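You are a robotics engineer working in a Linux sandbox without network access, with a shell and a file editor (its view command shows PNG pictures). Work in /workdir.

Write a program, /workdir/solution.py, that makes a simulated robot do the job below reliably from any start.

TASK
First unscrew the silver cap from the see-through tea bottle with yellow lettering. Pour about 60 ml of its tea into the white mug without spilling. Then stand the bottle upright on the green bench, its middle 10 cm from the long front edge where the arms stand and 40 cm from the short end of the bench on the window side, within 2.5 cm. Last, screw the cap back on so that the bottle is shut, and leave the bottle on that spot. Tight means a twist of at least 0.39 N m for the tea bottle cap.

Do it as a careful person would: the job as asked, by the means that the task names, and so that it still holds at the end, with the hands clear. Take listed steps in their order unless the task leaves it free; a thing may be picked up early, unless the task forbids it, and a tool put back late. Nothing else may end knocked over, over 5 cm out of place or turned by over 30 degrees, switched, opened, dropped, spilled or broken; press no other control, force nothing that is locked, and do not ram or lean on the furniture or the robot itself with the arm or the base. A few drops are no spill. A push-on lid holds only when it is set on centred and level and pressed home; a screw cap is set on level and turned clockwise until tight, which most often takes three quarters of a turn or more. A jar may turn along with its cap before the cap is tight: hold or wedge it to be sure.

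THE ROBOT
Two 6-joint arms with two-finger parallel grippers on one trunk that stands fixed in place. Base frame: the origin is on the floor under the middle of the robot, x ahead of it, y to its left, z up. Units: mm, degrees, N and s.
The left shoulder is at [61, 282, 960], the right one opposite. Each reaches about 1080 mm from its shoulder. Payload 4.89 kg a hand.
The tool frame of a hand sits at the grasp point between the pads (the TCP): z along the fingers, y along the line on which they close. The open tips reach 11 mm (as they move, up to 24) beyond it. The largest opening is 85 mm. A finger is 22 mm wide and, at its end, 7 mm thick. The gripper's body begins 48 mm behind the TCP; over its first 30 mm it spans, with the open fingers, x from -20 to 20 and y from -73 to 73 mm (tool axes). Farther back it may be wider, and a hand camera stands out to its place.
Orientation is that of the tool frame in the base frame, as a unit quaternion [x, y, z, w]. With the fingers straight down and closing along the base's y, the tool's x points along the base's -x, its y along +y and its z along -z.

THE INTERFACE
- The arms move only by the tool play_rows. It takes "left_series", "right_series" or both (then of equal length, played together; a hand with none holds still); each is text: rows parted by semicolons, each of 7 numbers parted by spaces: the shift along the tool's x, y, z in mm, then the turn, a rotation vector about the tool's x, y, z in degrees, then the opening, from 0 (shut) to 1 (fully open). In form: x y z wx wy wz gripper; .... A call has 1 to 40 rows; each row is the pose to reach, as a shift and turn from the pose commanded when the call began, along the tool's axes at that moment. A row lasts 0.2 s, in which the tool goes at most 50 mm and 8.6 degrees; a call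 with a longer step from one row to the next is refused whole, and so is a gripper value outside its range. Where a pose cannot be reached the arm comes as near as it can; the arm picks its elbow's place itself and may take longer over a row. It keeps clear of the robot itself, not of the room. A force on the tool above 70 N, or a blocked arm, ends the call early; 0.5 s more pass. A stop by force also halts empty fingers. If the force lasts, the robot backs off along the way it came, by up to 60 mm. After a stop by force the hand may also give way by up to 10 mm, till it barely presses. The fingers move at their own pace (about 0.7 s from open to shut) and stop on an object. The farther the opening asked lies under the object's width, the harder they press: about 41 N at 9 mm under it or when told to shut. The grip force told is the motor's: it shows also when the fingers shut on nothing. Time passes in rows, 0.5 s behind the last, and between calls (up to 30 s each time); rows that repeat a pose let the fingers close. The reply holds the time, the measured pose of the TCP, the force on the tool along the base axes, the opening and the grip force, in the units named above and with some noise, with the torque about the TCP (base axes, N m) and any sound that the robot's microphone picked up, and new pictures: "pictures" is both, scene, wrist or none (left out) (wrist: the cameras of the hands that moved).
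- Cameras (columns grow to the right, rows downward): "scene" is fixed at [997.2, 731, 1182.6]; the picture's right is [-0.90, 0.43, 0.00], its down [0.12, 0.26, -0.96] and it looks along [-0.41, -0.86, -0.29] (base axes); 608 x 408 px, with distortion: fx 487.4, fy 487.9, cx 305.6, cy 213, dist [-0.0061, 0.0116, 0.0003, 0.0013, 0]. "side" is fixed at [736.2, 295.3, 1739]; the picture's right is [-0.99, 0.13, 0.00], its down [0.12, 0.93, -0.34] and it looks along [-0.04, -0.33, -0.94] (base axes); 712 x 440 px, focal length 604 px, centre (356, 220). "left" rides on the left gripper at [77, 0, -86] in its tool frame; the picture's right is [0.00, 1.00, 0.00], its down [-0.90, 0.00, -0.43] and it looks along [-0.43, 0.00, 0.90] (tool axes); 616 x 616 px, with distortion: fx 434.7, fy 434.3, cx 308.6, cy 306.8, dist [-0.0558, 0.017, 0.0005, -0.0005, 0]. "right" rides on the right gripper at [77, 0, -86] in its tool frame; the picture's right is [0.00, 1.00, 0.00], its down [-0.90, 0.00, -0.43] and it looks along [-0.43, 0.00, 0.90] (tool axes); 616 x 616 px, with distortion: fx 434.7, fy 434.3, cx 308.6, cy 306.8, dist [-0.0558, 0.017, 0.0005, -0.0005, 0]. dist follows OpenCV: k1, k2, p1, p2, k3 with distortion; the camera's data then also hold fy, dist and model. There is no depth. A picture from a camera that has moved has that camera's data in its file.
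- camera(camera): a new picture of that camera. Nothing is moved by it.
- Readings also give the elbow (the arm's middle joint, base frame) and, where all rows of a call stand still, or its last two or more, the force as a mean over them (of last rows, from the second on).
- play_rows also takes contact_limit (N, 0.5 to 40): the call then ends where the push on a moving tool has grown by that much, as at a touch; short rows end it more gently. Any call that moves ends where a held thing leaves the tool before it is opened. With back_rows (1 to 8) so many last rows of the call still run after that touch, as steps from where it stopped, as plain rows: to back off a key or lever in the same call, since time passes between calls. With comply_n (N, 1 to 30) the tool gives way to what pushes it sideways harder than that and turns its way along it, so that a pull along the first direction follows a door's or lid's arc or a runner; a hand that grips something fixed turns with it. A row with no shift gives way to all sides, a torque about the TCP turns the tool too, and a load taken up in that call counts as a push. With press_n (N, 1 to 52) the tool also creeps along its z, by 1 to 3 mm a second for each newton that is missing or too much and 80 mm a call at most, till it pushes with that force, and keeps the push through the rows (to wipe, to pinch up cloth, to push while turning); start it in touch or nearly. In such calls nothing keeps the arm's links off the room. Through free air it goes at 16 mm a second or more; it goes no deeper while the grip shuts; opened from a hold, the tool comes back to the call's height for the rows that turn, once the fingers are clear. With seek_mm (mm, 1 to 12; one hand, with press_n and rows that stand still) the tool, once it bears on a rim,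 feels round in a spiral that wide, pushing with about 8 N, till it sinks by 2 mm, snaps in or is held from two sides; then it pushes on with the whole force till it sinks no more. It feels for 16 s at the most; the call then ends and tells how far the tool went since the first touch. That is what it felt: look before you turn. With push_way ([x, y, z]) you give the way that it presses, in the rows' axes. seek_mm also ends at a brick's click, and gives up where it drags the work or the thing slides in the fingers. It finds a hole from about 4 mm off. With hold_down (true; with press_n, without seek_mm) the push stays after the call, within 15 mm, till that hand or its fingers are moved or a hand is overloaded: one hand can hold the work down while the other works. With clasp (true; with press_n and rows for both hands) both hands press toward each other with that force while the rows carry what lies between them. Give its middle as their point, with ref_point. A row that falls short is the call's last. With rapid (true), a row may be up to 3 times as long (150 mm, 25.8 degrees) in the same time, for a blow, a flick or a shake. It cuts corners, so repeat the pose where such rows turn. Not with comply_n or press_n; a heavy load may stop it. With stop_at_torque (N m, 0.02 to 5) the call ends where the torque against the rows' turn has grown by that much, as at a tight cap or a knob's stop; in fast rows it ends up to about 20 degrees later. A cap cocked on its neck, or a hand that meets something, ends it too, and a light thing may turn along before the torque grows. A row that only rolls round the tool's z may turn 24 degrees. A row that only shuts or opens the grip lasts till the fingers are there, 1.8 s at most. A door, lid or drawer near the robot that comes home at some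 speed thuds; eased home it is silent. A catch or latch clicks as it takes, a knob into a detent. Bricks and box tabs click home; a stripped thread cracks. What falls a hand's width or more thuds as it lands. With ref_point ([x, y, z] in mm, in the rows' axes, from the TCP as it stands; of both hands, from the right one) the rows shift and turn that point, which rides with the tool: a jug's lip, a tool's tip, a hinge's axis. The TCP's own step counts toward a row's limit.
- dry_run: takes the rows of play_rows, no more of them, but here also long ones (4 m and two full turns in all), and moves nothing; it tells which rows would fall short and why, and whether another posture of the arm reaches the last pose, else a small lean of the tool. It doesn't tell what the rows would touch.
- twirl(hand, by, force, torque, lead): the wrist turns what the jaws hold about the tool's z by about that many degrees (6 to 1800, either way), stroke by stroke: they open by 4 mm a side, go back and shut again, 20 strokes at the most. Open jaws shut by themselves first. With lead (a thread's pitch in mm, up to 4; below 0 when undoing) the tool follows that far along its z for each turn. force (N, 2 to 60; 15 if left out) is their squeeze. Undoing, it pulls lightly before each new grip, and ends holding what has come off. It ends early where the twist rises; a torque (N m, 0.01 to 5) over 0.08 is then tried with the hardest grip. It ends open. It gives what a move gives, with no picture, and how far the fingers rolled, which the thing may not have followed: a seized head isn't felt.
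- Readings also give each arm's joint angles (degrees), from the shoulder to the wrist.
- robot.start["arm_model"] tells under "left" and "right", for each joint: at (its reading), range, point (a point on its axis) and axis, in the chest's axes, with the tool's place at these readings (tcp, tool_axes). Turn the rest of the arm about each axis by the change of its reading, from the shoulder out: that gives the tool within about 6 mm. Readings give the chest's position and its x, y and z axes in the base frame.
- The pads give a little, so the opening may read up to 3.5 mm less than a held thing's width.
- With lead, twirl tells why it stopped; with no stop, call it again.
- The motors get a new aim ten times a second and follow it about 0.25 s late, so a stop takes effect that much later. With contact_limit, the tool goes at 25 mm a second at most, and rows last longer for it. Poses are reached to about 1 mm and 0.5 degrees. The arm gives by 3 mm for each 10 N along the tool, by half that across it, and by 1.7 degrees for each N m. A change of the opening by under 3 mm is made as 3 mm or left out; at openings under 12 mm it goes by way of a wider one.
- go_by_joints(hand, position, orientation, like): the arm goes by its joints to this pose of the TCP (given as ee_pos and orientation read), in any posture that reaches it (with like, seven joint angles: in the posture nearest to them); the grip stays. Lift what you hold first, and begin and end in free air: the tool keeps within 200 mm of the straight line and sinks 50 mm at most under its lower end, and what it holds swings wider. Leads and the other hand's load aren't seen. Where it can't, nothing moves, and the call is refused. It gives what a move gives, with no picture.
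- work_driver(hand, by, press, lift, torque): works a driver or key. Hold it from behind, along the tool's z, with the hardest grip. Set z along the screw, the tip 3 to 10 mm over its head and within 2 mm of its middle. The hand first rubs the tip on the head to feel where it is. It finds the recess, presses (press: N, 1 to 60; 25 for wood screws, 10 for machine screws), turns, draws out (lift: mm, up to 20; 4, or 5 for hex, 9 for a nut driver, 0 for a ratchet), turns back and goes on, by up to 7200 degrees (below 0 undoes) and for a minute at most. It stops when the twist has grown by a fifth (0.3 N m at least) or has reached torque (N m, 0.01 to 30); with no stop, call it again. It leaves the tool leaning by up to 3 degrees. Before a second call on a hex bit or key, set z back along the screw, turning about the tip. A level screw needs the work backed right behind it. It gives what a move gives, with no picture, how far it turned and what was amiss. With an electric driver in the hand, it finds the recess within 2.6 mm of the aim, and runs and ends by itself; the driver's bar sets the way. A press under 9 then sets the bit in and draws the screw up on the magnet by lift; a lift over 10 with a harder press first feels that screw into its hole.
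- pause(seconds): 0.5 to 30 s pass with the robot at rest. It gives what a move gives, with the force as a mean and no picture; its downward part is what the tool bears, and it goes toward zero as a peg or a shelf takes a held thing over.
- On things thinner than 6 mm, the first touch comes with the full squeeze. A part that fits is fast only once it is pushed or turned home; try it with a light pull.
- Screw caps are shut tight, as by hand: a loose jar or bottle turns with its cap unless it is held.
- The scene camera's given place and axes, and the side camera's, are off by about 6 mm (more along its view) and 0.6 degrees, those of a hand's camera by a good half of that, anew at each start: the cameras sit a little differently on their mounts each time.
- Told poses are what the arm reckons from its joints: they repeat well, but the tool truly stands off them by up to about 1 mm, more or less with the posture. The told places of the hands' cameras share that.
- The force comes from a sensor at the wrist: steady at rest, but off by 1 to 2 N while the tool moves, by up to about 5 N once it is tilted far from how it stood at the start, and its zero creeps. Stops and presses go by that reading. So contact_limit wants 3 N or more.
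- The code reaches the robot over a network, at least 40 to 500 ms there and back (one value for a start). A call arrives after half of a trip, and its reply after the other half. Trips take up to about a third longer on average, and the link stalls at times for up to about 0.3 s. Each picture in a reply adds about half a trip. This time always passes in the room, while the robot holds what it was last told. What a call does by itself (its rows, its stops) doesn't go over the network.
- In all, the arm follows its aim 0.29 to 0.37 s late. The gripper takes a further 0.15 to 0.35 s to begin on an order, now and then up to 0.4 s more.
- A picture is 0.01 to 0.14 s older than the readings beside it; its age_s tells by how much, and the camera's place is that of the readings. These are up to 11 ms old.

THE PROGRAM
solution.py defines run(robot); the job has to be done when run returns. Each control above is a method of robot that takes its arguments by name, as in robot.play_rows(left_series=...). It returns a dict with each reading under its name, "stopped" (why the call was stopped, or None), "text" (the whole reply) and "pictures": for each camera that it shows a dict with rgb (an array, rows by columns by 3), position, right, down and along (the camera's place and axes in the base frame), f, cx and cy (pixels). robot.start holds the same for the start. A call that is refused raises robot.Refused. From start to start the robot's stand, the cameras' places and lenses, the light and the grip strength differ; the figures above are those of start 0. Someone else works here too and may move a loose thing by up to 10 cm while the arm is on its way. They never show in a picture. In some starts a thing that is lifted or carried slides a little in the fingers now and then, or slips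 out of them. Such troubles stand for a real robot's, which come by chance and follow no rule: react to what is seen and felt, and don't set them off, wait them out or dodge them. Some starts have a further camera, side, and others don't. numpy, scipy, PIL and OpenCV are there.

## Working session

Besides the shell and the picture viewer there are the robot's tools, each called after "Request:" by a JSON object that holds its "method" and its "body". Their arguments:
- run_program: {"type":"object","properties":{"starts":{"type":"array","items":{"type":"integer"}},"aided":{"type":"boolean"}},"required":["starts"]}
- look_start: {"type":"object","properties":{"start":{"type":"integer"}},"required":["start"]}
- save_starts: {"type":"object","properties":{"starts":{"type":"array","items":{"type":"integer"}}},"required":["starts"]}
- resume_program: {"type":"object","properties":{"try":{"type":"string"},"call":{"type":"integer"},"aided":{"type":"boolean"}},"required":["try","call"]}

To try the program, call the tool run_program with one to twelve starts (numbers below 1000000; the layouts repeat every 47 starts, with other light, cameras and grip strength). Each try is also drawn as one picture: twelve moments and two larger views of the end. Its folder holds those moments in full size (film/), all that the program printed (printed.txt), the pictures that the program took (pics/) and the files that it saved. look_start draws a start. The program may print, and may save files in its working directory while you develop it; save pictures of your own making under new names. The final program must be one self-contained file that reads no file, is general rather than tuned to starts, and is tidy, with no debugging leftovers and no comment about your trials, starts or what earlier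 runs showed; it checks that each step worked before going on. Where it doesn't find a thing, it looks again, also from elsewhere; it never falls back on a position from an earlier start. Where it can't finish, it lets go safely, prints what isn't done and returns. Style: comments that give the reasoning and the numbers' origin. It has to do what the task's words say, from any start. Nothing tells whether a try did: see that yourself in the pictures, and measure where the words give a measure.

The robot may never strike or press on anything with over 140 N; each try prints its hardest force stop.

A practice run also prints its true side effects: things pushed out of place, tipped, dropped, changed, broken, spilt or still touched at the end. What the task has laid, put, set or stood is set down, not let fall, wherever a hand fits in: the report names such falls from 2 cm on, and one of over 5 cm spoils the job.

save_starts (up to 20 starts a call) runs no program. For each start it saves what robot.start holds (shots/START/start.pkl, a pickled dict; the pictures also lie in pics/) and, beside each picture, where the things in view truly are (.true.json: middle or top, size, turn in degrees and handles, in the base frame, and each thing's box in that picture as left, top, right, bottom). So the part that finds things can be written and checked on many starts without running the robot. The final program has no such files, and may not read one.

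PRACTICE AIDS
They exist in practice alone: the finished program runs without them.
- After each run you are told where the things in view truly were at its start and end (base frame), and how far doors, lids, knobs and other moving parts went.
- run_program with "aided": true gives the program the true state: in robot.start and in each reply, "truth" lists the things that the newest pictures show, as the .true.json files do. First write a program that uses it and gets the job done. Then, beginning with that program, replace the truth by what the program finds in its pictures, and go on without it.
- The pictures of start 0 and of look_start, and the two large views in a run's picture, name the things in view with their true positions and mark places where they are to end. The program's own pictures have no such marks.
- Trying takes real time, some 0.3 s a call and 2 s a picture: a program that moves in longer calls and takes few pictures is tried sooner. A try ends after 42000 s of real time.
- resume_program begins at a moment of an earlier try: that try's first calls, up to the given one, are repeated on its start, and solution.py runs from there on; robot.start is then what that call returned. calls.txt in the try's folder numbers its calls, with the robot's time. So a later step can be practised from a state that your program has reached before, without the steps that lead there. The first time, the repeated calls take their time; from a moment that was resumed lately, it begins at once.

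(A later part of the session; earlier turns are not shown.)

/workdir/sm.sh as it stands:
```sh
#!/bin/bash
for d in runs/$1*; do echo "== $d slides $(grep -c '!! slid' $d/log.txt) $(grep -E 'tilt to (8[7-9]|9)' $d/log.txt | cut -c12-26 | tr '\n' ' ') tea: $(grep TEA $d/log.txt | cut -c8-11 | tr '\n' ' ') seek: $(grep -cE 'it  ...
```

Request:
{"method": "run_program", "body": {"starts": [24,25,26,27,28,29,30,31,32,33,34,35], "aided": true}}

```text
start 24: the program ran to its end; ended at 414 s after 226 calls; force stops 0; side effects: none; picture: runs/035_start24/film.png
truly, at the start (base frame, mm): tea bottle middle [740.0, 30.0, 850.0], turned -90.0 degrees; mug middle [890.0, -118.0, 807.0], turned -90.0 degrees; right bench end top [780.0, 90.0, 760.0], turned -90.0 degrees; tea bottle cap middle [740.0, 30.0, 933.0], turned -90.0 degrees; power bank middle [705.0, 320.0, 771.0], turned -98.0 degrees; used blue glove middle [817.0, 420.0, 813.0]; teal scrap pail middle [814.0, 424.0, 813.0], turned -90.0 degrees; earphone middle [743.0, 412.0, 767.0], turned -85.0 degrees; earphone cord middle [811.0, 312.0, 761.0]
truly, at the end (base frame, mm): tea bottle middle [751.0, 98.0, 850.0], turned -89.0 degrees; mug middle [890.0, -118.0, 807.0], turned -90.0 degrees; right bench end top [780.0, 90.0, 760.0], turned -90.0 degrees; tea bottle cap middle [751.0, 98.0, 934.0], turned -20.0 degrees; power bank middle [705.0, 320.0, 771.0], turned -98.0 degrees; microfibre cloth middle [779.0, -178.0, 763.0], its own corners [[720.0, -115.0, 765.0], [719.0, -231.0, 765.0], [834.0, -240.0, 763.0], [836.0, -123.0, 763.0]], 100% lying open; earphone cord middle [811.0, 312.0, 761.0]; parts scale tare button middle [934.0, 5.0, 779.0], slid to -0.0 (shut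 0.0, open 2.0); used blue glove middle [817.0, 420.0, 813.0]; teal scrap pail middle [814.0, 424.0, 813.0], turned -90.0 degrees; earphone middle [743.0, 412.0, 767.0], turned -85.0 degrees; earphone jack middle [916.0, 250.0, 763.0], turned -90.0 degrees
truly, parts that move: parts scale tare button slides from 0 (shut) to 2 (open) mm: -0 at the start, -0 to -0 on the way, -0 at the end; top right parts cabinet drawer slides from 0 (shut) to 125 (open) mm: 0 at the start, 0 to 0 on the way, 0 at the end; second right parts cabinet drawer slides from 0 (shut) to 125 (open) mm: 0 at the start, 0 to 0 on the way, 0 at the end; top third parts cabinet drawer slides from 0 (shut) to 125 (open) mm: 0 at the start, 0 to 0 on the way, 0 at the end; second third parts cabinet drawer slides from 0 (shut) to 125 (open) mm: 0 at the start, 0 to 0 on the way, 0 at the end; third right parts cabinet drawer slides from 0 (shut) to 125 (open) mm: 0 at the start, 0 to 0 on the way, 0 at the end; third third parts cabinet drawer slides from 0 (shut) to 125 (open) mm: 0 at the start, 0 to 0 on the way, 0 at the end; bottom right parts cabinet drawer slides from 0 (shut) to 125 (open) mm: 0 at the start, 0 to 0 on the way, 0 at the end
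Poured 71 ml of 112.
The cap is tight: 0.72 N m after 267 degrees.
The shut bottle stands 2 mm from its spot.
Done.

start 25: the program ran to its end; ended at 304 s after 174 calls; force stops 0; side effects: none; picture: runs/035_start25/film.png
truly, at the start (base frame, mm): tea bottle middle [690.0, -20.0, 850.0], turned -90.0 degrees; mug middle [840.0, -168.0, 807.0], turned -90.0 degrees; right bench end top [730.0, 40.0, 760.0], turned -90.0 degrees; used blue glove middle [767.0, 370.0, 813.0]; teal scrap pail middle [764.0, 374.0, 813.0], turned -90.0 degrees; power bank middle [655.0, 270.0, 771.0], turned -98.0 degrees; tea bottle cap middle [690.0, -20.0, 933.0], turned -90.0 degrees; earphone middle [693.0, 362.0, 767.0], turned -85.0 degrees; earphone cord middle [761.0, 262.0, 761.0]; phone middle [706.0, 498.0, 764.0], turned -102.0 degrees
truly, at the end (base frame, mm): tea bottle middle [702.0, 51.0, 850.0], turned -86.0 degrees; mug middle [840.0, -168.0, 807.0], turned -90.0 degrees; right bench end top [730.0, 40.0, 760.0], turned -90.0 degrees; tea bottle cap middle [702.0, 51.0, 934.0], turned -22.0 degrees; power bank middle [655.0, 270.0, 771.0], turned -98.0 degrees; microfibre cloth middle [729.0, -228.0, 763.0], its own corners [[670.0, -165.0, 765.0], [669.0, -281.0, 765.0], [784.0, -290.0, 763.0], [786.0, -173.0, 763.0]], 100% lying open; earphone cord middle [761.0, 262.0, 761.0]; parts scale tare button middle [884.0, -45.0, 779.0], slid to -0.0 (shut 0.0, open 2.0); used blue glove middle [767.0, 370.0, 813.0]; teal scrap pail middle [764.0, 374.0, 813.0], turned -90.0 degrees; earphone middle [693.0, 362.0, 767.0], turned -85.0 degrees; earphone jack middle [866.0, 200.0, 763.0], turned -90.0 degrees
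truly, parts that move: parts scale tare button slides from 0 (shut) to 2 (open) mm: -0 at the start, -0 to -0 on the way, -0 at the end; second left parts cabinet drawer slides from 0 (shut) to 125 (open) mm: 0 at the start, 0 to 0 on the way, 0 at the end; third left parts cabinet drawer slides from 0 (shut) to 125 (open) mm: 0 at the start, 0 to 0 on the way, 0 at the end; bottom left parts cabinet drawer slides from 0 (shut) to 125 (open) mm: 0 at the start, 0 to 0 on the way, 0 at the end; top right parts cabinet drawer slides from 0 (shut) to 125 (open) mm: 0 at the start, 0 to 0 on the way, 0 at the end; second right parts cabinet drawer slides from 0 (shut) to 125 (open) mm: 0 at the start, 0 to 0 on the way, 0 at the end; top third parts cabinet drawer slides from 0 (shut) to 125 (open) mm: 0 at the start, 0 to 0 on the way, 0 at the end; second third parts cabinet drawer slides from 0 (shut) to 125 (open) mm: 0 at the start, 0 to 0 on the way, 0 at the end
Poured 55 ml of 114.
The cap is tight: 0.63 N m after 264 degrees.
The shut bottle stands 1 mm from its spot.
Done.

start 26: the program ran to its end; ended at 322 s after 175 calls; force stops 0; side effects: none; picture: runs/035_start26/film.png
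truly, at the start (base frame, mm): tea bottle middle [740.0, 80.0, 850.0], turned -90.0 degrees; mug middle [890.0, -68.0, 807.0], turned -90.0 degrees; right bench end top [780.0, 140.0, 760.0], turned -90.0 degrees; tea bottle cap middle [740.0, 80.0, 933.0], turned -90.0 degrees; power bank middle [705.0, 370.0, 771.0], turned -98.0 degrees; used blue glove middle [817.0, 470.0, 813.0]; earphone middle [743.0, 462.0, 767.0], turned -85.0 degrees; teal scrap pail middle [814.0, 474.0, 813.0], turned -90.0 degrees; earphone cord middle [811.0, 362.0, 761.0]; microfibre cloth middle [779.0, -128.0, 763.0], its own corners [[720.0, -65.0, 765.0], [719.0, -181.0, 765.0], [834.0, -190.0, 763.0], [836.0, -73.0, 763.0]], 100% lying open
truly, at the end (base frame, mm): tea bottle middle [751.0, 149.0, 850.0], turned -89.0 degrees; mug middle [890.0, -68.0, 807.0], turned -90.0 degrees; right bench end top [780.0, 140.0, 760.0], turned -90.0 degrees; tea bottle cap middle [751.0, 149.0, 934.0], turned -15.0 degrees; power bank middle [705.0, 370.0, 771.0], turned -98.0 degrees; microfibre cloth middle [779.0, -128.0, 763.0], its own corners [[720.0, -65.0, 765.0], [719.0, -181.0, 765.0], [834.0, -190.0, 763.0], [836.0, -73.0, 763.0]], 100% lying open; earphone cord middle [811.0, 362.0, 761.0]; parts scale tare button middle [934.0, 55.0, 779.0], slid to -0.0 (shut 0.0, open 2.0); used blue glove middle [817.0, 470.0, 813.0]; teal scrap pail middle [814.0, 474.0, 813.0], turned -90.0 degrees; earphone middle [743.0, 462.0, 767.0], turned -85.0 degrees; earphone jack middle [916.0, 300.0, 763.0], turned -90.0 degrees
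truly, parts that move: parts scale tare button slides from 0 (shut) to 2 (open) mm: -0 at the start, -0 to -0 on the way, -0 at the end; second left parts cabinet drawer slides from 0 (shut) to 125 (open) mm: 0 at the start, 0 to 0 on the way, 0 at the end; third left parts cabinet drawer slides from 0 (shut) to 125 (open) mm: 0 at the start, 0 to 0 on the way, 0 at the end; bottom left parts cabinet drawer slides from 0 (shut) to 125 (open) mm: 0 at the start, 0 to 0 on the way, 0 at the end; top right parts cabinet drawer slides from 0 (shut) to 125 (open) mm: 0 at the start, 0 to 0 on the way, 0 at the end; second right parts cabinet drawer slides from 0 (shut) to 125 (open) mm: 0 at the start, 0 to 0 on the way, 0 at the end; top third parts cabinet drawer slides from 0 (shut) to 125 (open) mm: 0 at the start, 0 to 0 on the way, 0 at the end; second third parts cabinet drawer slides from 0 (shut) to 125 (open) mm: 0 at the start, 0 to 0 on the way, 0 at the end
Poured 54 ml of 96.
The cap is tight: 0.66 N m after 266 degrees.
The shut bottle stands 2 mm from its spot.
Done.

start 27: the program ran to its end; ended at 320 s after 174 calls; force stops 0; side effects: none; picture: runs/035_start27/film.png
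truly, at the start (base frame, mm): tea bottle middle [690.0, 30.0, 850.0], turned -90.0 degrees; mug middle [840.0, -118.0, 807.0], turned -90.0 degrees; right bench end top [730.0, 90.0, 760.0], turned -90.0 degrees; tea bottle cap middle [690.0, 30.0, 933.0], turned -90.0 degrees; power bank middle [655.0, 320.0, 771.0], turned -98.0 degrees; used blue glove middle [767.0, 420.0, 813.0]; earphone middle [693.0, 412.0, 767.0], turned -85.0 degrees; earphone cord middle [761.0, 312.0, 761.0]; teal scrap pail middle [764.0, 424.0, 813.0], turned -90.0 degrees; microfibre cloth middle [729.0, -178.0, 763.0], its own corners [[670.0, -115.0, 765.0], [669.0, -231.0, 765.0], [784.0, -240.0, 763.0], [786.0, -123.0, 763.0]], 100% lying open
truly, at the end (base frame, mm): tea bottle middle [702.0, 101.0, 850.0], turned -89.0 degrees; mug middle [840.0, -118.0, 807.0], turned -90.0 degrees; right bench end top [730.0, 90.0, 760.0], turned -90.0 degrees; tea bottle cap middle [702.0, 101.0, 934.0], turned -18.0 degrees; power bank middle [655.0, 320.0, 771.0], turned -98.0 degrees; microfibre cloth middle [729.0, -178.0, 763.0], its own corners [[670.0, -115.0, 765.0], [669.0, -231.0, 765.0], [784.0, -240.0, 763.0], [786.0, -123.0, 763.0]], 100% lying open; earphone cord middle [761.0, 312.0, 761.0]; parts scale tare button middle [884.0, 5.0, 779.0], slid to -0.0 (shut 0.0, open 2.0); used blue glove middle [767.0, 420.0, 813.0]; teal scrap pail middle [764.0, 424.0, 813.0], turned -90.0 degrees; earphone middle [693.0, 412.0, 767.0], turned -85.0 degrees; earphone jack middle [866.0, 250.0, 763.0], turned -90.0 degrees
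truly, parts that move: parts scale tare button slides from 0 (shut) to 2 (open) mm: -0 at the start, -0 to -0 on the way, -0 at the end; bottom left parts cabinet drawer slides from 0 (shut) to 125 (open) mm: 0 at the start, 0 to 0 on the way, 0 at the end; top right parts cabinet drawer slides from 0 (shut) to 125 (open) mm: 0 at the start, 0 to 0 on the way, 0 at the end; second right parts cabinet drawer slides from 0 (shut) to 125 (open) mm: 0 at the start, 0 to 0 on the way, 0 at the end; top third parts cabinet drawer slides from 0 (shut) to 125 (open) mm: 0 at the start, 0 to 0 on the way, 0 at the end; second third parts cabinet drawer slides from 0 (shut) to 125 (open) mm: 0 at the start, 0 to 0 on the way, 0 at the end; third right parts cabinet drawer slides from 0 (shut) to 125 (open) mm: 0 at the start, 0 to 0 on the way, 0 at the end; third third parts cabinet drawer slides from 0 (shut) to 125 (open) mm: 0 at the start, 0 to 0 on the way, 0 at the end
Poured 61 ml of 91.
The cap is tight: 0.62 N m after 264 degrees.
The shut bottle stands 1 mm from its spot.
Done.

start 28: the program ran to its end; ended at 310 s after 175 calls; force stops 0; side effects: none; picture: runs/035_start28/film.png
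truly, at the start (base frame, mm): tea bottle middle [790.0, 30.0, 850.0], turned -90.0 degrees; mug middle [940.0, -118.0, 807.0], turned -90.0 degrees; right bench end top [830.0, 90.0, 760.0], turned -90.0 degrees; tea bottle cap middle [790.0, 30.0, 933.0], turned -90.0 degrees; power bank middle [755.0, 320.0, 771.0], turned -98.0 degrees
truly, at the end (base frame, mm): tea bottle middle [798.0, 104.0, 850.0], turned -87.0 degrees; mug middle [940.0, -118.0, 807.0], turned -90.0 degrees; right bench end top [830.0, 90.0, 760.0], turned -90.0 degrees; tea bottle cap middle [798.0, 104.0, 934.0], turned -14.0 degrees; power bank middle [755.0, 320.0, 771.0], turned -98.0 degrees; microfibre cloth middle [829.0, -178.0, 763.0], its own corners [[770.0, -115.0, 765.0], [769.0, -231.0, 765.0], [884.0, -240.0, 763.0], [886.0, -123.0, 763.0]], 100% lying open; earphone cord middle [861.0, 312.0, 761.0]; parts scale tare button middle [984.0, 5.0, 779.0], slid to -0.0 (shut 0.0, open 2.0); used blue glove middle [867.0, 420.0, 813.0]; teal scrap pail middle [864.0, 424.0, 813.0], turned -90.0 degrees; earphone middle [793.0, 412.0, 767.0], turned -85.0 degrees; earphone jack middle [966.0, 250.0, 763.0], turned -90.0 degrees
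truly, parts that move: parts scale tare button slides from 0 (shut) to 2 (open) mm: -0 at the start, -0 to -0 on the way, -0 at the end; top right parts cabinet drawer slides from 0 (shut) to 125 (open) mm: 0 at the start, 0 to 0 on the way, 0 at the end; second right parts cabinet drawer slides from 0 (shut) to 125 (open) mm: 0 at the start, 0 to 0 on the way, 0 at the end; top third parts cabinet drawer slides from 0 (shut) to 125 (open) mm: 0 at the start, 0 to 0 on the way, 0 at the end; second third parts cabinet drawer slides from 0 (shut) to 125 (open) mm: 0 at the start, 0 to 0 on the way, 0 at the end; third right parts cabinet drawer slides from 0 (shut) to 125 (open) mm: 0 at the start, 0 to 0 on the way, 0 at the end; third third parts cabinet drawer slides from 0 (shut) to 125 (open) mm: 0 at the start, 0 to 0 on the way, 0 at the end; bottom right parts cabinet drawer slides from 0 (shut) to 125 (open) mm: 0 at the start, 0 to 0 on the way, 0 at the end
Poured 52 ml of 102.
The cap is tight: 0.66 N m after 264 degrees.
The shut bottle stands 1 mm from its spot.
Done.

start 29: the program ran to its end; ended at 482 s after 225 calls; force stops 0; side effects: none; picture: runs/035_start29/film.png
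truly, at the start (base frame, mm): tea bottle middle [740.0, -20.0, 850.0], turned -90.0 degrees; mug middle [890.0, -168.0, 807.0], turned -90.0 degrees; right bench end top [780.0, 40.0, 760.0], turned -90.0 degrees; tea bottle cap middle [740.0, -20.0, 933.0], turned -90.0 degrees; microfibre cloth middle [779.0, -228.0, 763.0], its own corners [[720.0, -165.0, 765.0], [719.0, -281.0, 765.0], [834.0, -290.0, 763.0], [836.0, -173.0, 763.0]], 100% lying open; power bank middle [705.0, 270.0, 771.0], turned -98.0 degrees
truly, at the end (base frame, mm): tea bottle middle [753.0, 51.0, 850.0], turned -89.0 degrees; mug middle [890.0, -168.0, 807.0], turned -90.0 degrees; right bench end top [780.0, 40.0, 760.0], turned -90.0 degrees; tea bottle cap middle [753.0, 51.0, 934.0], turned -15.0 degrees; power bank middle [705.0, 270.0, 771.0], turned -98.0 degrees; microfibre cloth middle [779.0, -228.0, 763.0], its own corners [[720.0, -165.0, 765.0], [719.0, -281.0, 765.0], [834.0, -290.0, 763.0], [836.0, -173.0, 763.0]], 100% lying open; earphone cord middle [811.0, 262.0, 761.0]; parts scale tare button middle [934.0, -45.0, 779.0], slid to -0.0 (shut 0.0, open 2.0); used blue glove middle [817.0, 370.0, 813.0]; teal scrap pail middle [814.0, 374.0, 813.0], turned -90.0 degrees; earphone middle [743.0, 362.0, 767.0], turned -85.0 degrees; earphone jack middle [916.0, 200.0, 763.0], turned -90.0 degrees
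truly, parts that move: parts scale tare button slides from 0 (shut) to 2 (open) mm: -0 at the start, -0 to -0 on the way, -0 at the end; second left parts cabinet drawer slides from 0 (shut) to 125 (open) mm: 0 at the start, 0 to 0 on the way, 0 at the end; third left parts cabinet drawer slides from 0 (shut) to 125 (open) mm: 0 at the start, 0 to 0 on the way, 0 at the end; bottom left parts cabinet drawer slides from 0 (shut) to 125 (open) mm: 0 at the start, 0 to 0 on the way, 0 at the end; top right parts cabinet drawer slides from 0 (shut) to 125 (open) mm: 0 at the start, 0 to 0 on the way, 0 at the end; second right parts cabinet drawer slides from 0 (shut) to 125 (open) mm: 0 at the start, 0 to 0 on the way, 0 at the end; top third parts cabinet drawer slides from 0 (shut) to 125 (open) mm: 0 at the start, 0 to 0 on the way, 0 at the end; second third parts cabinet drawer slides from 0 (shut) to 125 (open) mm: 0 at the start, 0 to 0 on the way, 0 at the end
Poured 62 ml of 105.
The cap is tight: 0.66 N m after 265 degrees.
The shut bottle stands 2 mm from its spot.
Done.

start 30: the program ran to its end; ended at 325 s after 176 calls; force stops 0; side effects: none; picture: runs/035_start30/film.png
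truly, at the start (base frame, mm): tea bottle middle [690.0, -20.0, 850.0], turned -90.0 degrees; mug middle [840.0, -168.0, 807.0], turned -90.0 degrees; right bench end top [730.0, 40.0, 760.0], turned -90.0 degrees; tea bottle cap middle [690.0, -20.0, 933.0], turned -90.0 degrees; power bank middle [655.0, 270.0, 771.0], turned -98.0 degrees; used blue glove middle [767.0, 370.0, 813.0]; earphone cord middle [761.0, 262.0, 761.0]
truly, at the end (base frame, mm): tea bottle middle [702.0, 51.0, 850.0], turned -88.0 degrees; mug middle [840.0, -168.0, 807.0], turned -90.0 degrees; right bench end top [730.0, 40.0, 760.0], turned -90.0 degrees; tea bottle cap middle [702.0, 51.0, 934.0], turned -19.0 degrees; power bank middle [655.0, 270.0, 771.0], turned -98.0 degrees; microfibre cloth middle [729.0, -228.0, 763.0], its own corners [[670.0, -165.0, 765.0], [669.0, -281.0, 765.0], [784.0, -290.0, 763.0], [786.0, -173.0, 763.0]], 100% lying open; earphone cord middle [761.0, 262.0, 761.0]; parts scale tare button middle [884.0, -45.0, 779.0], slid to -0.0 (shut 0.0, open 2.0); used blue glove middle [767.0, 370.0, 813.0]; teal scrap pail middle [764.0, 374.0, 813.0], turned -90.0 degrees; earphone middle [693.0, 362.0, 767.0], turned -85.0 degrees; earphone jack middle [866.0, 200.0, 763.0], turned -90.0 degrees
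truly, parts that move: parts scale tare button slides from 0 (shut) to 2 (open) mm: -0 at the start, -0 to -0 on the way, -0 at the end; second left parts cabinet drawer slides from 0 (shut) to 125 (open) mm: 0 at the start, 0 to 0 on the way, 0 at the end; third left parts cabinet drawer slides from 0 (shut) to 125 (open) mm: 0 at the start, 0 to 0 on the way, 0 at the end; bottom left parts cabinet drawer slides from 0 (shut) to 125 (open) mm: 0 at the start, 0 to 0 on the way, 0 at the end; top right parts cabinet drawer slides from 0 (shut) to 125 (open) mm: 0 at the start, 0 to 0 on the way, 0 at the end; second right parts cabinet drawer slides from 0 (shut) to 125 (open) mm: 0 at the start, 0 to 0 on the way, 0 at the end; top third parts cabinet drawer slides from 0 (shut) to 125 (open) mm: 0 at the start, 0 to 0 on the way, 0 at the end; second third parts cabinet drawer slides from 0 (shut) to 125 (open) mm: 0 at the start, 0 to 0 on the way, 0 at the end
Poured 53 ml of 99.
The cap is tight: 0.72 N m after 270 degrees.
The shut bottle stands 1 mm from its spot.
Done.

start 31: the program ran to its end; ended at 392 s after 174 calls; force stops 0; side effects: none; picture: runs/035_start31/film.png
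truly, at the start (base frame, mm): tea bottle middle [740.0, 80.0, 850.0], turned -90.0 degrees; mug middle [890.0, -68.0, 807.0], turned -90.0 degrees; right bench end top [780.0, 140.0, 760.0], turned -90.0 degrees; tea bottle cap middle [740.0, 80.0, 933.0], turned -90.0 degrees; power bank middle [705.0, 370.0, 771.0], turned -98.0 degrees; earphone middle [743.0, 462.0, 767.0], turned -85.0 degrees; used blue glove middle [817.0, 470.0, 813.0]
truly, at the end (base frame, mm): tea bottle middle [749.0, 150.0, 850.0], turned -87.0 degrees; mug middle [890.0, -68.0, 807.0], turned -90.0 degrees; right bench end top [780.0, 140.0, 760.0], turned -90.0 degrees; tea bottle cap middle [749.0, 150.0, 934.0], turned -17.0 degrees; power bank middle [705.0, 370.0, 771.0], turned -98.0 degrees; microfibre cloth middle [779.0, -128.0, 763.0], its own corners [[720.0, -65.0, 765.0], [719.0, -181.0, 765.0], [834.0, -190.0, 763.0], [836.0, -73.0, 763.0]], 100% lying open; earphone cord middle [811.0, 362.0, 761.0]; parts scale tare button middle [934.0, 55.0, 779.0], slid to -0.0 (shut 0.0, open 2.0); used blue glove middle [817.0, 470.0, 813.0]; teal scrap pail middle [814.0, 474.0, 813.0], turned -90.0 degrees; earphone middle [743.0, 462.0, 767.0], turned -85.0 degrees; earphone jack middle [916.0, 300.0, 763.0], turned -90.0 degrees
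truly, parts that move: parts scale tare button slides from 0 (shut) to 2 (open) mm: -0 at the start, -0 to -0 on the way, -0 at the end; top right parts cabinet drawer slides from 0 (shut) to 125 (open) mm: 0 at the start, 0 to 0 on the way, 0 at the end; second right parts cabinet drawer slides from 0 (shut) to 125 (open) mm: 0 at the start, 0 to 0 on the way, 0 at the end; top third parts cabinet drawer slides from 0 (shut) to 125 (open) mm: 0 at the start, 0 to 0 on the way, 0 at the end; second third parts cabinet drawer slides from 0 (shut) to 125 (open) mm: 0 at the start, 0 to 0 on the way, 0 at the end; third right parts cabinet drawer slides from 0 (shut) to 125 (open) mm: 0 at the start, 0 to 0 on the way, 0 at the end; third third parts cabinet drawer slides from 0 (shut) to 125 (open) mm: 0 at the start, 0 to 0 on the way, 0 at the end; bottom right parts cabinet drawer slides from 0 (shut) to 125 (open) mm: 0 at the start, 0 to 0 on the way, 0 at the end
Poured 55 ml of 91.
The cap is tight: 0.63 N m after 264 degrees.
The shut bottle stands 1 mm from its spot.
Done.

start 32: the program ran to its end; ended at 361 s after 175 calls; force stops 0; side effects: none; picture: runs/035_start32/film.png
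truly, at the start (base frame, mm): tea bottle middle [690.0, 30.0, 850.0], turned -90.0 degrees; mug middle [840.0, -118.0, 807.0], turned -90.0 degrees; right bench end top [730.0, 90.0, 760.0], turned -90.0 degrees; tea bottle cap middle [690.0, 30.0, 933.0], turned -90.0 degrees; used blue glove middle [767.0, 420.0, 813.0]; teal scrap pail middle [764.0, 424.0, 813.0], turned -90.0 degrees; power bank middle [655.0, 320.0, 771.0], turned -98.0 degrees; earphone middle [693.0, 412.0, 767.0], turned -85.0 degrees; earphone cord middle [761.0, 312.0, 761.0]; microfibre cloth middle [729.0, -178.0, 763.0], its own corners [[670.0, -115.0, 765.0], [669.0, -231.0, 765.0], [784.0, -240.0, 763.0], [786.0, -123.0, 763.0]], 100% lying open; phone middle [706.0, 548.0, 764.0], turned -102.0 degrees; earphone jack middle [866.0, 250.0, 763.0], turned -90.0 degrees; red lead middle [729.0, 630.0, 762.0], turned 176.0 degrees; long wire offcut middle [692.0, 646.0, 760.0], turned -90.0 degrees; long wire offcut middle [711.0, 648.0, 760.0], turned -90.0 degrees
truly, at the end (base frame, mm): tea bottle middle [701.0, 102.0, 850.0], turned -89.0 degrees; mug middle [840.0, -118.0, 807.0], turned -90.0 degrees; right bench end top [730.0, 90.0, 760.0], turned -90.0 degrees; tea bottle cap middle [701.0, 102.0, 934.0], turned -14.0 degrees; power bank middle [655.0, 320.0, 771.0], turned -98.0 degrees; microfibre cloth middle [729.0, -178.0, 763.0], its own corners [[670.0, -115.0, 765.0], [669.0, -231.0, 765.0], [784.0, -240.0, 763.0], [786.0, -123.0, 763.0]], 100% lying open; earphone cord middle [761.0, 312.0, 761.0]; parts scale tare button middle [884.0, 5.0, 779.0], slid to -0.0 (shut 0.0, open 2.0); used blue glove middle [767.0, 420.0, 813.0]; teal scrap pail middle [764.0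, 424.0, 813.0], turned -90.0 degrees; earphone middle [693.0, 412.0, 767.0], turned -85.0 degrees; earphone jack middle [866.0, 250.0, 763.0], turned -90.0 degrees
truly, parts that move: parts scale tare button slides from 0 (shut) to 2 (open) mm: -0 at the start, -0 to -0 on the way, -0 at the end; second left parts cabinet drawer slides from 0 (shut) to 125 (open) mm: 0 at the start, 0 to 0 on the way, 0 at the end; third left parts cabinet drawer slides from 0 (shut) to 125 (open) mm: 0 at the start, 0 to 0 on the way, 0 at the end; bottom left parts cabinet drawer slides from 0 (shut) to 125 (open) mm: 0 at the start, 0 to 0 on the way, 0 at the end; top right parts cabinet drawer slides from 0 (shut) to 125 (open) mm: 0 at the start, 0 to 0 on the way, 0 at the end; second right parts cabinet drawer slides from 0 (shut) to 125 (open) mm: 0 at the start, 0 to 0 on the way, 0 at the end; top third parts cabinet drawer slides from 0 (shut) to 125 (open) mm: 0 at the start, 0 to 0 on the way, 0 at the end; second third parts cabinet drawer slides from 0 (shut) to 125 (open) mm: 0 at the start, 0 to 0 on the way, 0 at the end
Poured 58 ml of 80.
The cap is tight: 0.72 N m after 267 degrees.
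The shut bottle stands 1 mm from its spot.
Done.

start 33: the program ran to its end; ended at 370 s after 175 calls; force stops 0; side effects: none; picture: runs/035_start33/film.png
truly, at the start (base frame, mm): tea bottle middle [790.0, 30.0, 850.0], turned -90.0 degrees; mug middle [940.0, -118.0, 807.0], turned -90.0 degrees; right bench end top [830.0, 90.0, 760.0], turned -90.0 degrees; tea bottle cap middle [790.0, 30.0, 933.0], turned -90.0 degrees; microfibre cloth middle [829.0, -178.0, 763.0], its own corners [[770.0, -115.0, 765.0], [769.0, -231.0, 765.0], [884.0, -240.0, 763.0], [886.0, -123.0, 763.0]], 100% lying open
truly, at the end (base frame, mm): tea bottle middle [802.0, 99.0, 850.0], turned -87.0 degrees; mug middle [940.0, -118.0, 807.0], turned -90.0 degrees; right bench end top [830.0, 90.0, 760.0], turned -90.0 degrees; tea bottle cap middle [802.0, 99.0, 934.0], turned -18.0 degrees; power bank middle [755.0, 320.0, 771.0], turned -98.0 degrees; microfibre cloth middle [829.0, -178.0, 763.0], its own corners [[770.0, -115.0, 765.0], [769.0, -231.0, 765.0], [884.0, -240.0, 763.0], [886.0, -123.0, 763.0]], 100% lying open; earphone cord middle [861.0, 312.0, 761.0]; parts scale tare button middle [984.0, 5.0, 779.0], slid to -0.0 (shut 0.0, open 2.0); used blue glove middle [867.0, 420.0, 813.0]; teal scrap pail middle [864.0, 424.0, 813.0], turned -90.0 degrees; earphone middle [793.0, 412.0, 767.0], turned -85.0 degrees; earphone jack middle [966.0, 250.0, 763.0], turned -90.0 degrees
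truly, parts that move: parts scale tare button slides from 0 (shut) to 2 (open) mm: -0 at the start, -0 to -0 on the way, -0 at the end; top right parts cabinet drawer slides from 0 (shut) to 125 (open) mm: 0 at the start, 0 to 0 on the way, 0 at the end; second right parts cabinet drawer slides from 0 (shut) to 125 (open) mm: 0 at the start, 0 to 0 on the way, 0 at the end; top third parts cabinet drawer slides from 0 (shut) to 125 (open) mm: 0 at the start, 0 to 0 on the way, 0 at the end; second third parts cabinet drawer slides from 0 (shut) to 125 (open) mm: 0 at the start, 0 to 0 on the way, 0 at the end; third right parts cabinet drawer slides from 0 (shut) to 125 (open) mm: 0 at the start, 0 to 0 on the way, 0 at the end; third third parts cabinet drawer slides from 0 (shut) to 125 (open) mm: 0 at the start, 0 to 0 on the way, 0 at the end; bottom right parts cabinet drawer slides from 0 (shut) to 125 (open) mm: 0 at the start, 0 to 0 on the way, 0 at the end
Poured 59 ml of 106.
The cap is tight: 0.64 N m after 265 degrees.
The shut bottle stands 1 mm from its spot.
Done.

start 34: the program ran to its end; ended at 346 s after 174 calls; force stops 0; side effects: none; picture: runs/035_start34/film.png
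truly, at the start (base frame, mm): tea bottle middle [740.0, -20.0, 850.0], turned -90.0 degrees; mug middle [890.0, -168.0, 807.0], turned -90.0 degrees; right bench end top [780.0, 40.0, 760.0], turned -90.0 degrees; tea bottle cap middle [740.0, -20.0, 933.0], turned -90.0 degrees; microfibre cloth middle [779.0, -228.0, 763.0], its own corners [[720.0, -165.0, 765.0], [719.0, -281.0, 765.0], [834.0, -290.0, 763.0], [836.0, -173.0, 763.0]], 100% lying open; power bank middle [705.0, 270.0, 771.0], turned -98.0 degrees
truly, at the end (base frame, mm): tea bottle middle [749.0, 49.0, 850.0], turned -86.0 degrees; mug middle [890.0, -168.0, 807.0], turned -90.0 degrees; right bench end top [780.0, 40.0, 760.0], turned -90.0 degrees; tea bottle cap middle [749.0, 49.0, 934.0], turned -16.0 degrees; power bank middle [705.0, 270.0, 771.0], turned -98.0 degrees; microfibre cloth middle [779.0, -228.0, 763.0], its own corners [[720.0, -165.0, 765.0], [719.0, -281.0, 765.0], [834.0, -290.0, 763.0], [836.0, -173.0, 763.0]], 100% lying open; earphone cord middle [811.0, 262.0, 761.0]; parts scale tare button middle [934.0, -45.0, 779.0], slid to -0.0 (shut 0.0, open 2.0); used blue glove middle [817.0, 370.0, 813.0]; teal scrap pail middle [814.0, 374.0, 813.0], turned -90.0 degrees; earphone middle [743.0, 362.0, 767.0], turned -85.0 degrees; earphone jack middle [916.0, 200.0, 763.0], turned -90.0 degrees
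truly, parts that move: parts scale tare button slides from 0 (shut) to 2 (open) mm: -0 at the start, -0 to -0 on the way, -0 at the end; top right parts cabinet drawer slides from 0 (shut) to 125 (open) mm: 0 at the start, 0 to 0 on the way, 0 at the end; second right parts cabinet drawer slides from 0 (shut) to 125 (open) mm: 0 at the start, 0 to 0 on the way, 0 at the end; top third parts cabinet drawer slides from 0 (shut) to 125 (open) mm: 0 at the start, 0 to 0 on the way, 0 at the end; second third parts cabinet drawer slides from 0 (shut) to 125 (open) mm: 0 at the start, 0 to 0 on the way, 0 at the end; third right parts cabinet drawer slides from 0 (shut) to 125 (open) mm: 0 at the start, 0 to 0 on the way, 0 at the end; third third parts cabinet drawer slides from 0 (shut) to 125 (open) mm: 0 at the start, 0 to 0 on the way, 0 at the end; bottom right parts cabinet drawer slides from 0 (shut) to 125 (open) mm: 0 at the start, 0 to 0 on the way, 0 at the end
Poured 54 ml of 89.
The cap is tight: 0.63 N m after 263 degrees.
The shut bottle stands 2 mm from its spot.
Done.

start 35: the program ran to its end; ended at 315 s after 175 calls; force stops 0; side effects: none; picture: runs/035_start35/film.png
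truly, at the start (base frame, mm): tea bottle middle [740.0, 80.0, 850.0], turned -90.0 degrees; mug middle [890.0, -68.0, 807.0], turned -90.0 degrees; right bench end top [780.0, 140.0, 760.0], turned -90.0 degrees; tea bottle cap middle [740.0, 80.0, 933.0], turned -90.0 degrees; microfibre cloth middle [779.0, -128.0, 763.0], its own corners [[720.0, -65.0, 765.0], [719.0, -181.0, 765.0], [834.0, -190.0, 763.0], [836.0, -73.0, 763.0]], 100% lying open
truly, at the end (base frame, mm): tea bottle middle [750.0, 151.0, 850.0], turned -89.0 degrees; mug middle [890.0, -68.0, 807.0], turned -90.0 degrees; right bench end top [780.0, 140.0, 760.0], turned -90.0 degrees; tea bottle cap middle [750.0, 151.0, 934.0], turned -19.0 degrees; power bank middle [705.0, 370.0, 771.0], turned -98.0 degrees; microfibre cloth middle [779.0, -128.0, 763.0], its own corners [[720.0, -65.0, 765.0], [719.0, -181.0, 765.0], [834.0, -190.0, 763.0], [836.0, -73.0, 763.0]], 100% lying open; earphone cord middle [811.0, 362.0, 761.0]; parts scale tare button middle [934.0, 55.0, 779.0], slid to -0.0 (shut 0.0, open 2.0); teal scrap pail middle [814.0, 474.0, 813.0], turned -90.0 degrees; earphone middle [743.0, 462.0, 767.0], turned -85.0 degrees; earphone jack middle [916.0, 300.0, 763.0], turned -90.0 degrees
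truly, parts that move: parts scale tare button slides from 0 (shut) to 2 (open) mm: -0 at the start, -0 to -0 on the way, -0 at the end; top left parts cabinet drawer slides from 0 (shut) to 125 (open) mm: 0 at the start, 0 to 0 on the way, 0 at the end; second left parts cabinet drawer slides from 0 (shut) to 125 (open) mm: 0 at the start, 0 to 0 on the way, 0 at the end; third left parts cabinet drawer slides from 0 (shut) to 125 (open) mm: 0 at the start, 0 to 0 on the way, 0 at the end; bottom left parts cabinet drawer slides from 0 (shut) to 125 (open) mm: 0 at the start, 0 to 0 on the way, 0 at the end; top right parts cabinet drawer slides from 0 (shut) to 125 (open) mm: 0 at the start, 0 to 0 on the way, 0 at the end; second right parts cabinet drawer slides from 0 (shut) to 125 (open) mm: 0 at the start, 0 to 0 on the way, 0 at the end; top third parts cabinet drawer slides from 0 (shut) to 125 (open) mm: 0 at the start, 0 to 0 on the way, 0 at the end
Poured 52 ml of 98.
The cap is tight: 0.62 N m after 264 degrees.
The shut bottle stands 1 mm from its spot.
Done.
```

```bash
cd /workdir; ./sm.sh 035
```

```text
== runs/035_start24 slides 0 89.63 got 89.24 90.06 got 90.14  tea: 112. 109. 114. 61.7 62.0 60.9 41.8 41.5 40.1  seek: 1/2 lowq: BOTTLE q 0.68  mincap 0.95 minmug 0.86
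== runs/035_start25 slides 0 89.54 got 89.30  tea: 114. 112. 114. 58.4 57.6 58.4  seek: 1/2 lowq: BOTTLE q 0.68  mincap 0.94 minmug 0.79
== runs/035_start26 slides 0 90.87 got 90.71  tea: 96.1 93.9 98.6 43.2 42.3 41.0  seek: 1/2 lowq:  mincap 0.91 minmug 0.76
== runs/035_start27 slides 2 91.30 got 91.26  tea: 90.6 91.7 91.7 32.6 30.2 29.0  seek: 0/2 lowq:  mincap 0.93 minmug 0.90
== runs/035_start28 slides 1 90.43 got 90.23  tea: 103. 102. 99.1 48.2 50.4 49.3  seek: 0/2 lowq:  mincap 0.92 minmug 0.95
== runs/035_start29 slides 0 90.14 got 89.81 90.68 got 90.58  tea: 105. 105. 93.9 56.8 56.2 54.5 44.3 43.2 41.5  seek: 1/2 lowq: BOTTLE q 0.68 BOTTLE q 0.67  mincap 0.92 minmug 0.86
== runs/035_start30 slides 0 90.64 got 90.45  tea: 102. 99.7 93.9 47.1 46.2 44.6  seek: 1/2 lowq: BOTTLE q 0.68  mincap 0.94 minmug 0.90
== runs/035_start31 slides 1 91.30 got 91.30  tea: 91.4 91.1 91.4 37.9 36.0 34.6  seek: 1/2 lowq: BOTTLE q 0.61  mincap 0.93 minmug 0.92
== runs/035_start32 slides 0 92.52 got 92.40  tea: 81.7 79.8 77.5 24.3 21.8 20.2  seek: 1/2 lowq: BOTTLE q 0.65  mincap 0.92 minmug 0.84
   !! moved long wire offcut [692.0, 646.0, 760.0] [711.0, 648.0, 760.0] tilt 0 0.0
   !! moved long wire offcut [711.0, 648.0, 760.0] [692.0, 646.0, 760.0] tilt 0 0.0
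   !! moved long wire offcut [692.0, 646.0, 760.0] [711.0, 648.0, 760.0] tilt 0 0.0
   !! moved long wire offcut [711.0, 648.0, 760.0] [692.0, 646.0, 760.0] tilt 0 1.2
   !! moved long wire offcut [692.0, 646.0, 760.0] [711.0, 648.0, 760.0] tilt 0 1.2
== runs/035_start33 slides 0 90.13 got 90.23  tea: 107. 105. 103. 46.5 47.6 45.7  seek: 1/2 lowq: BOTTLE q 0.66  mincap 0.93 minmug 0.91
== runs/035_start34 slides 0 91.55 got 91.26  tea: 90.6 88.9 86.4 35.1 35.1 33.5  seek: 1/2 lowq: BOTTLE q 0.67  mincap 0.93 minmug 0.94
== runs/035_start35 slides 0 90.74 got 90.65  tea: 97.5 97.8 98.0 45.4 45.9 45.4  seek: 1/2 lowq: BOTTLE q 0.66  mincap 0.92 minmug 0.93
```

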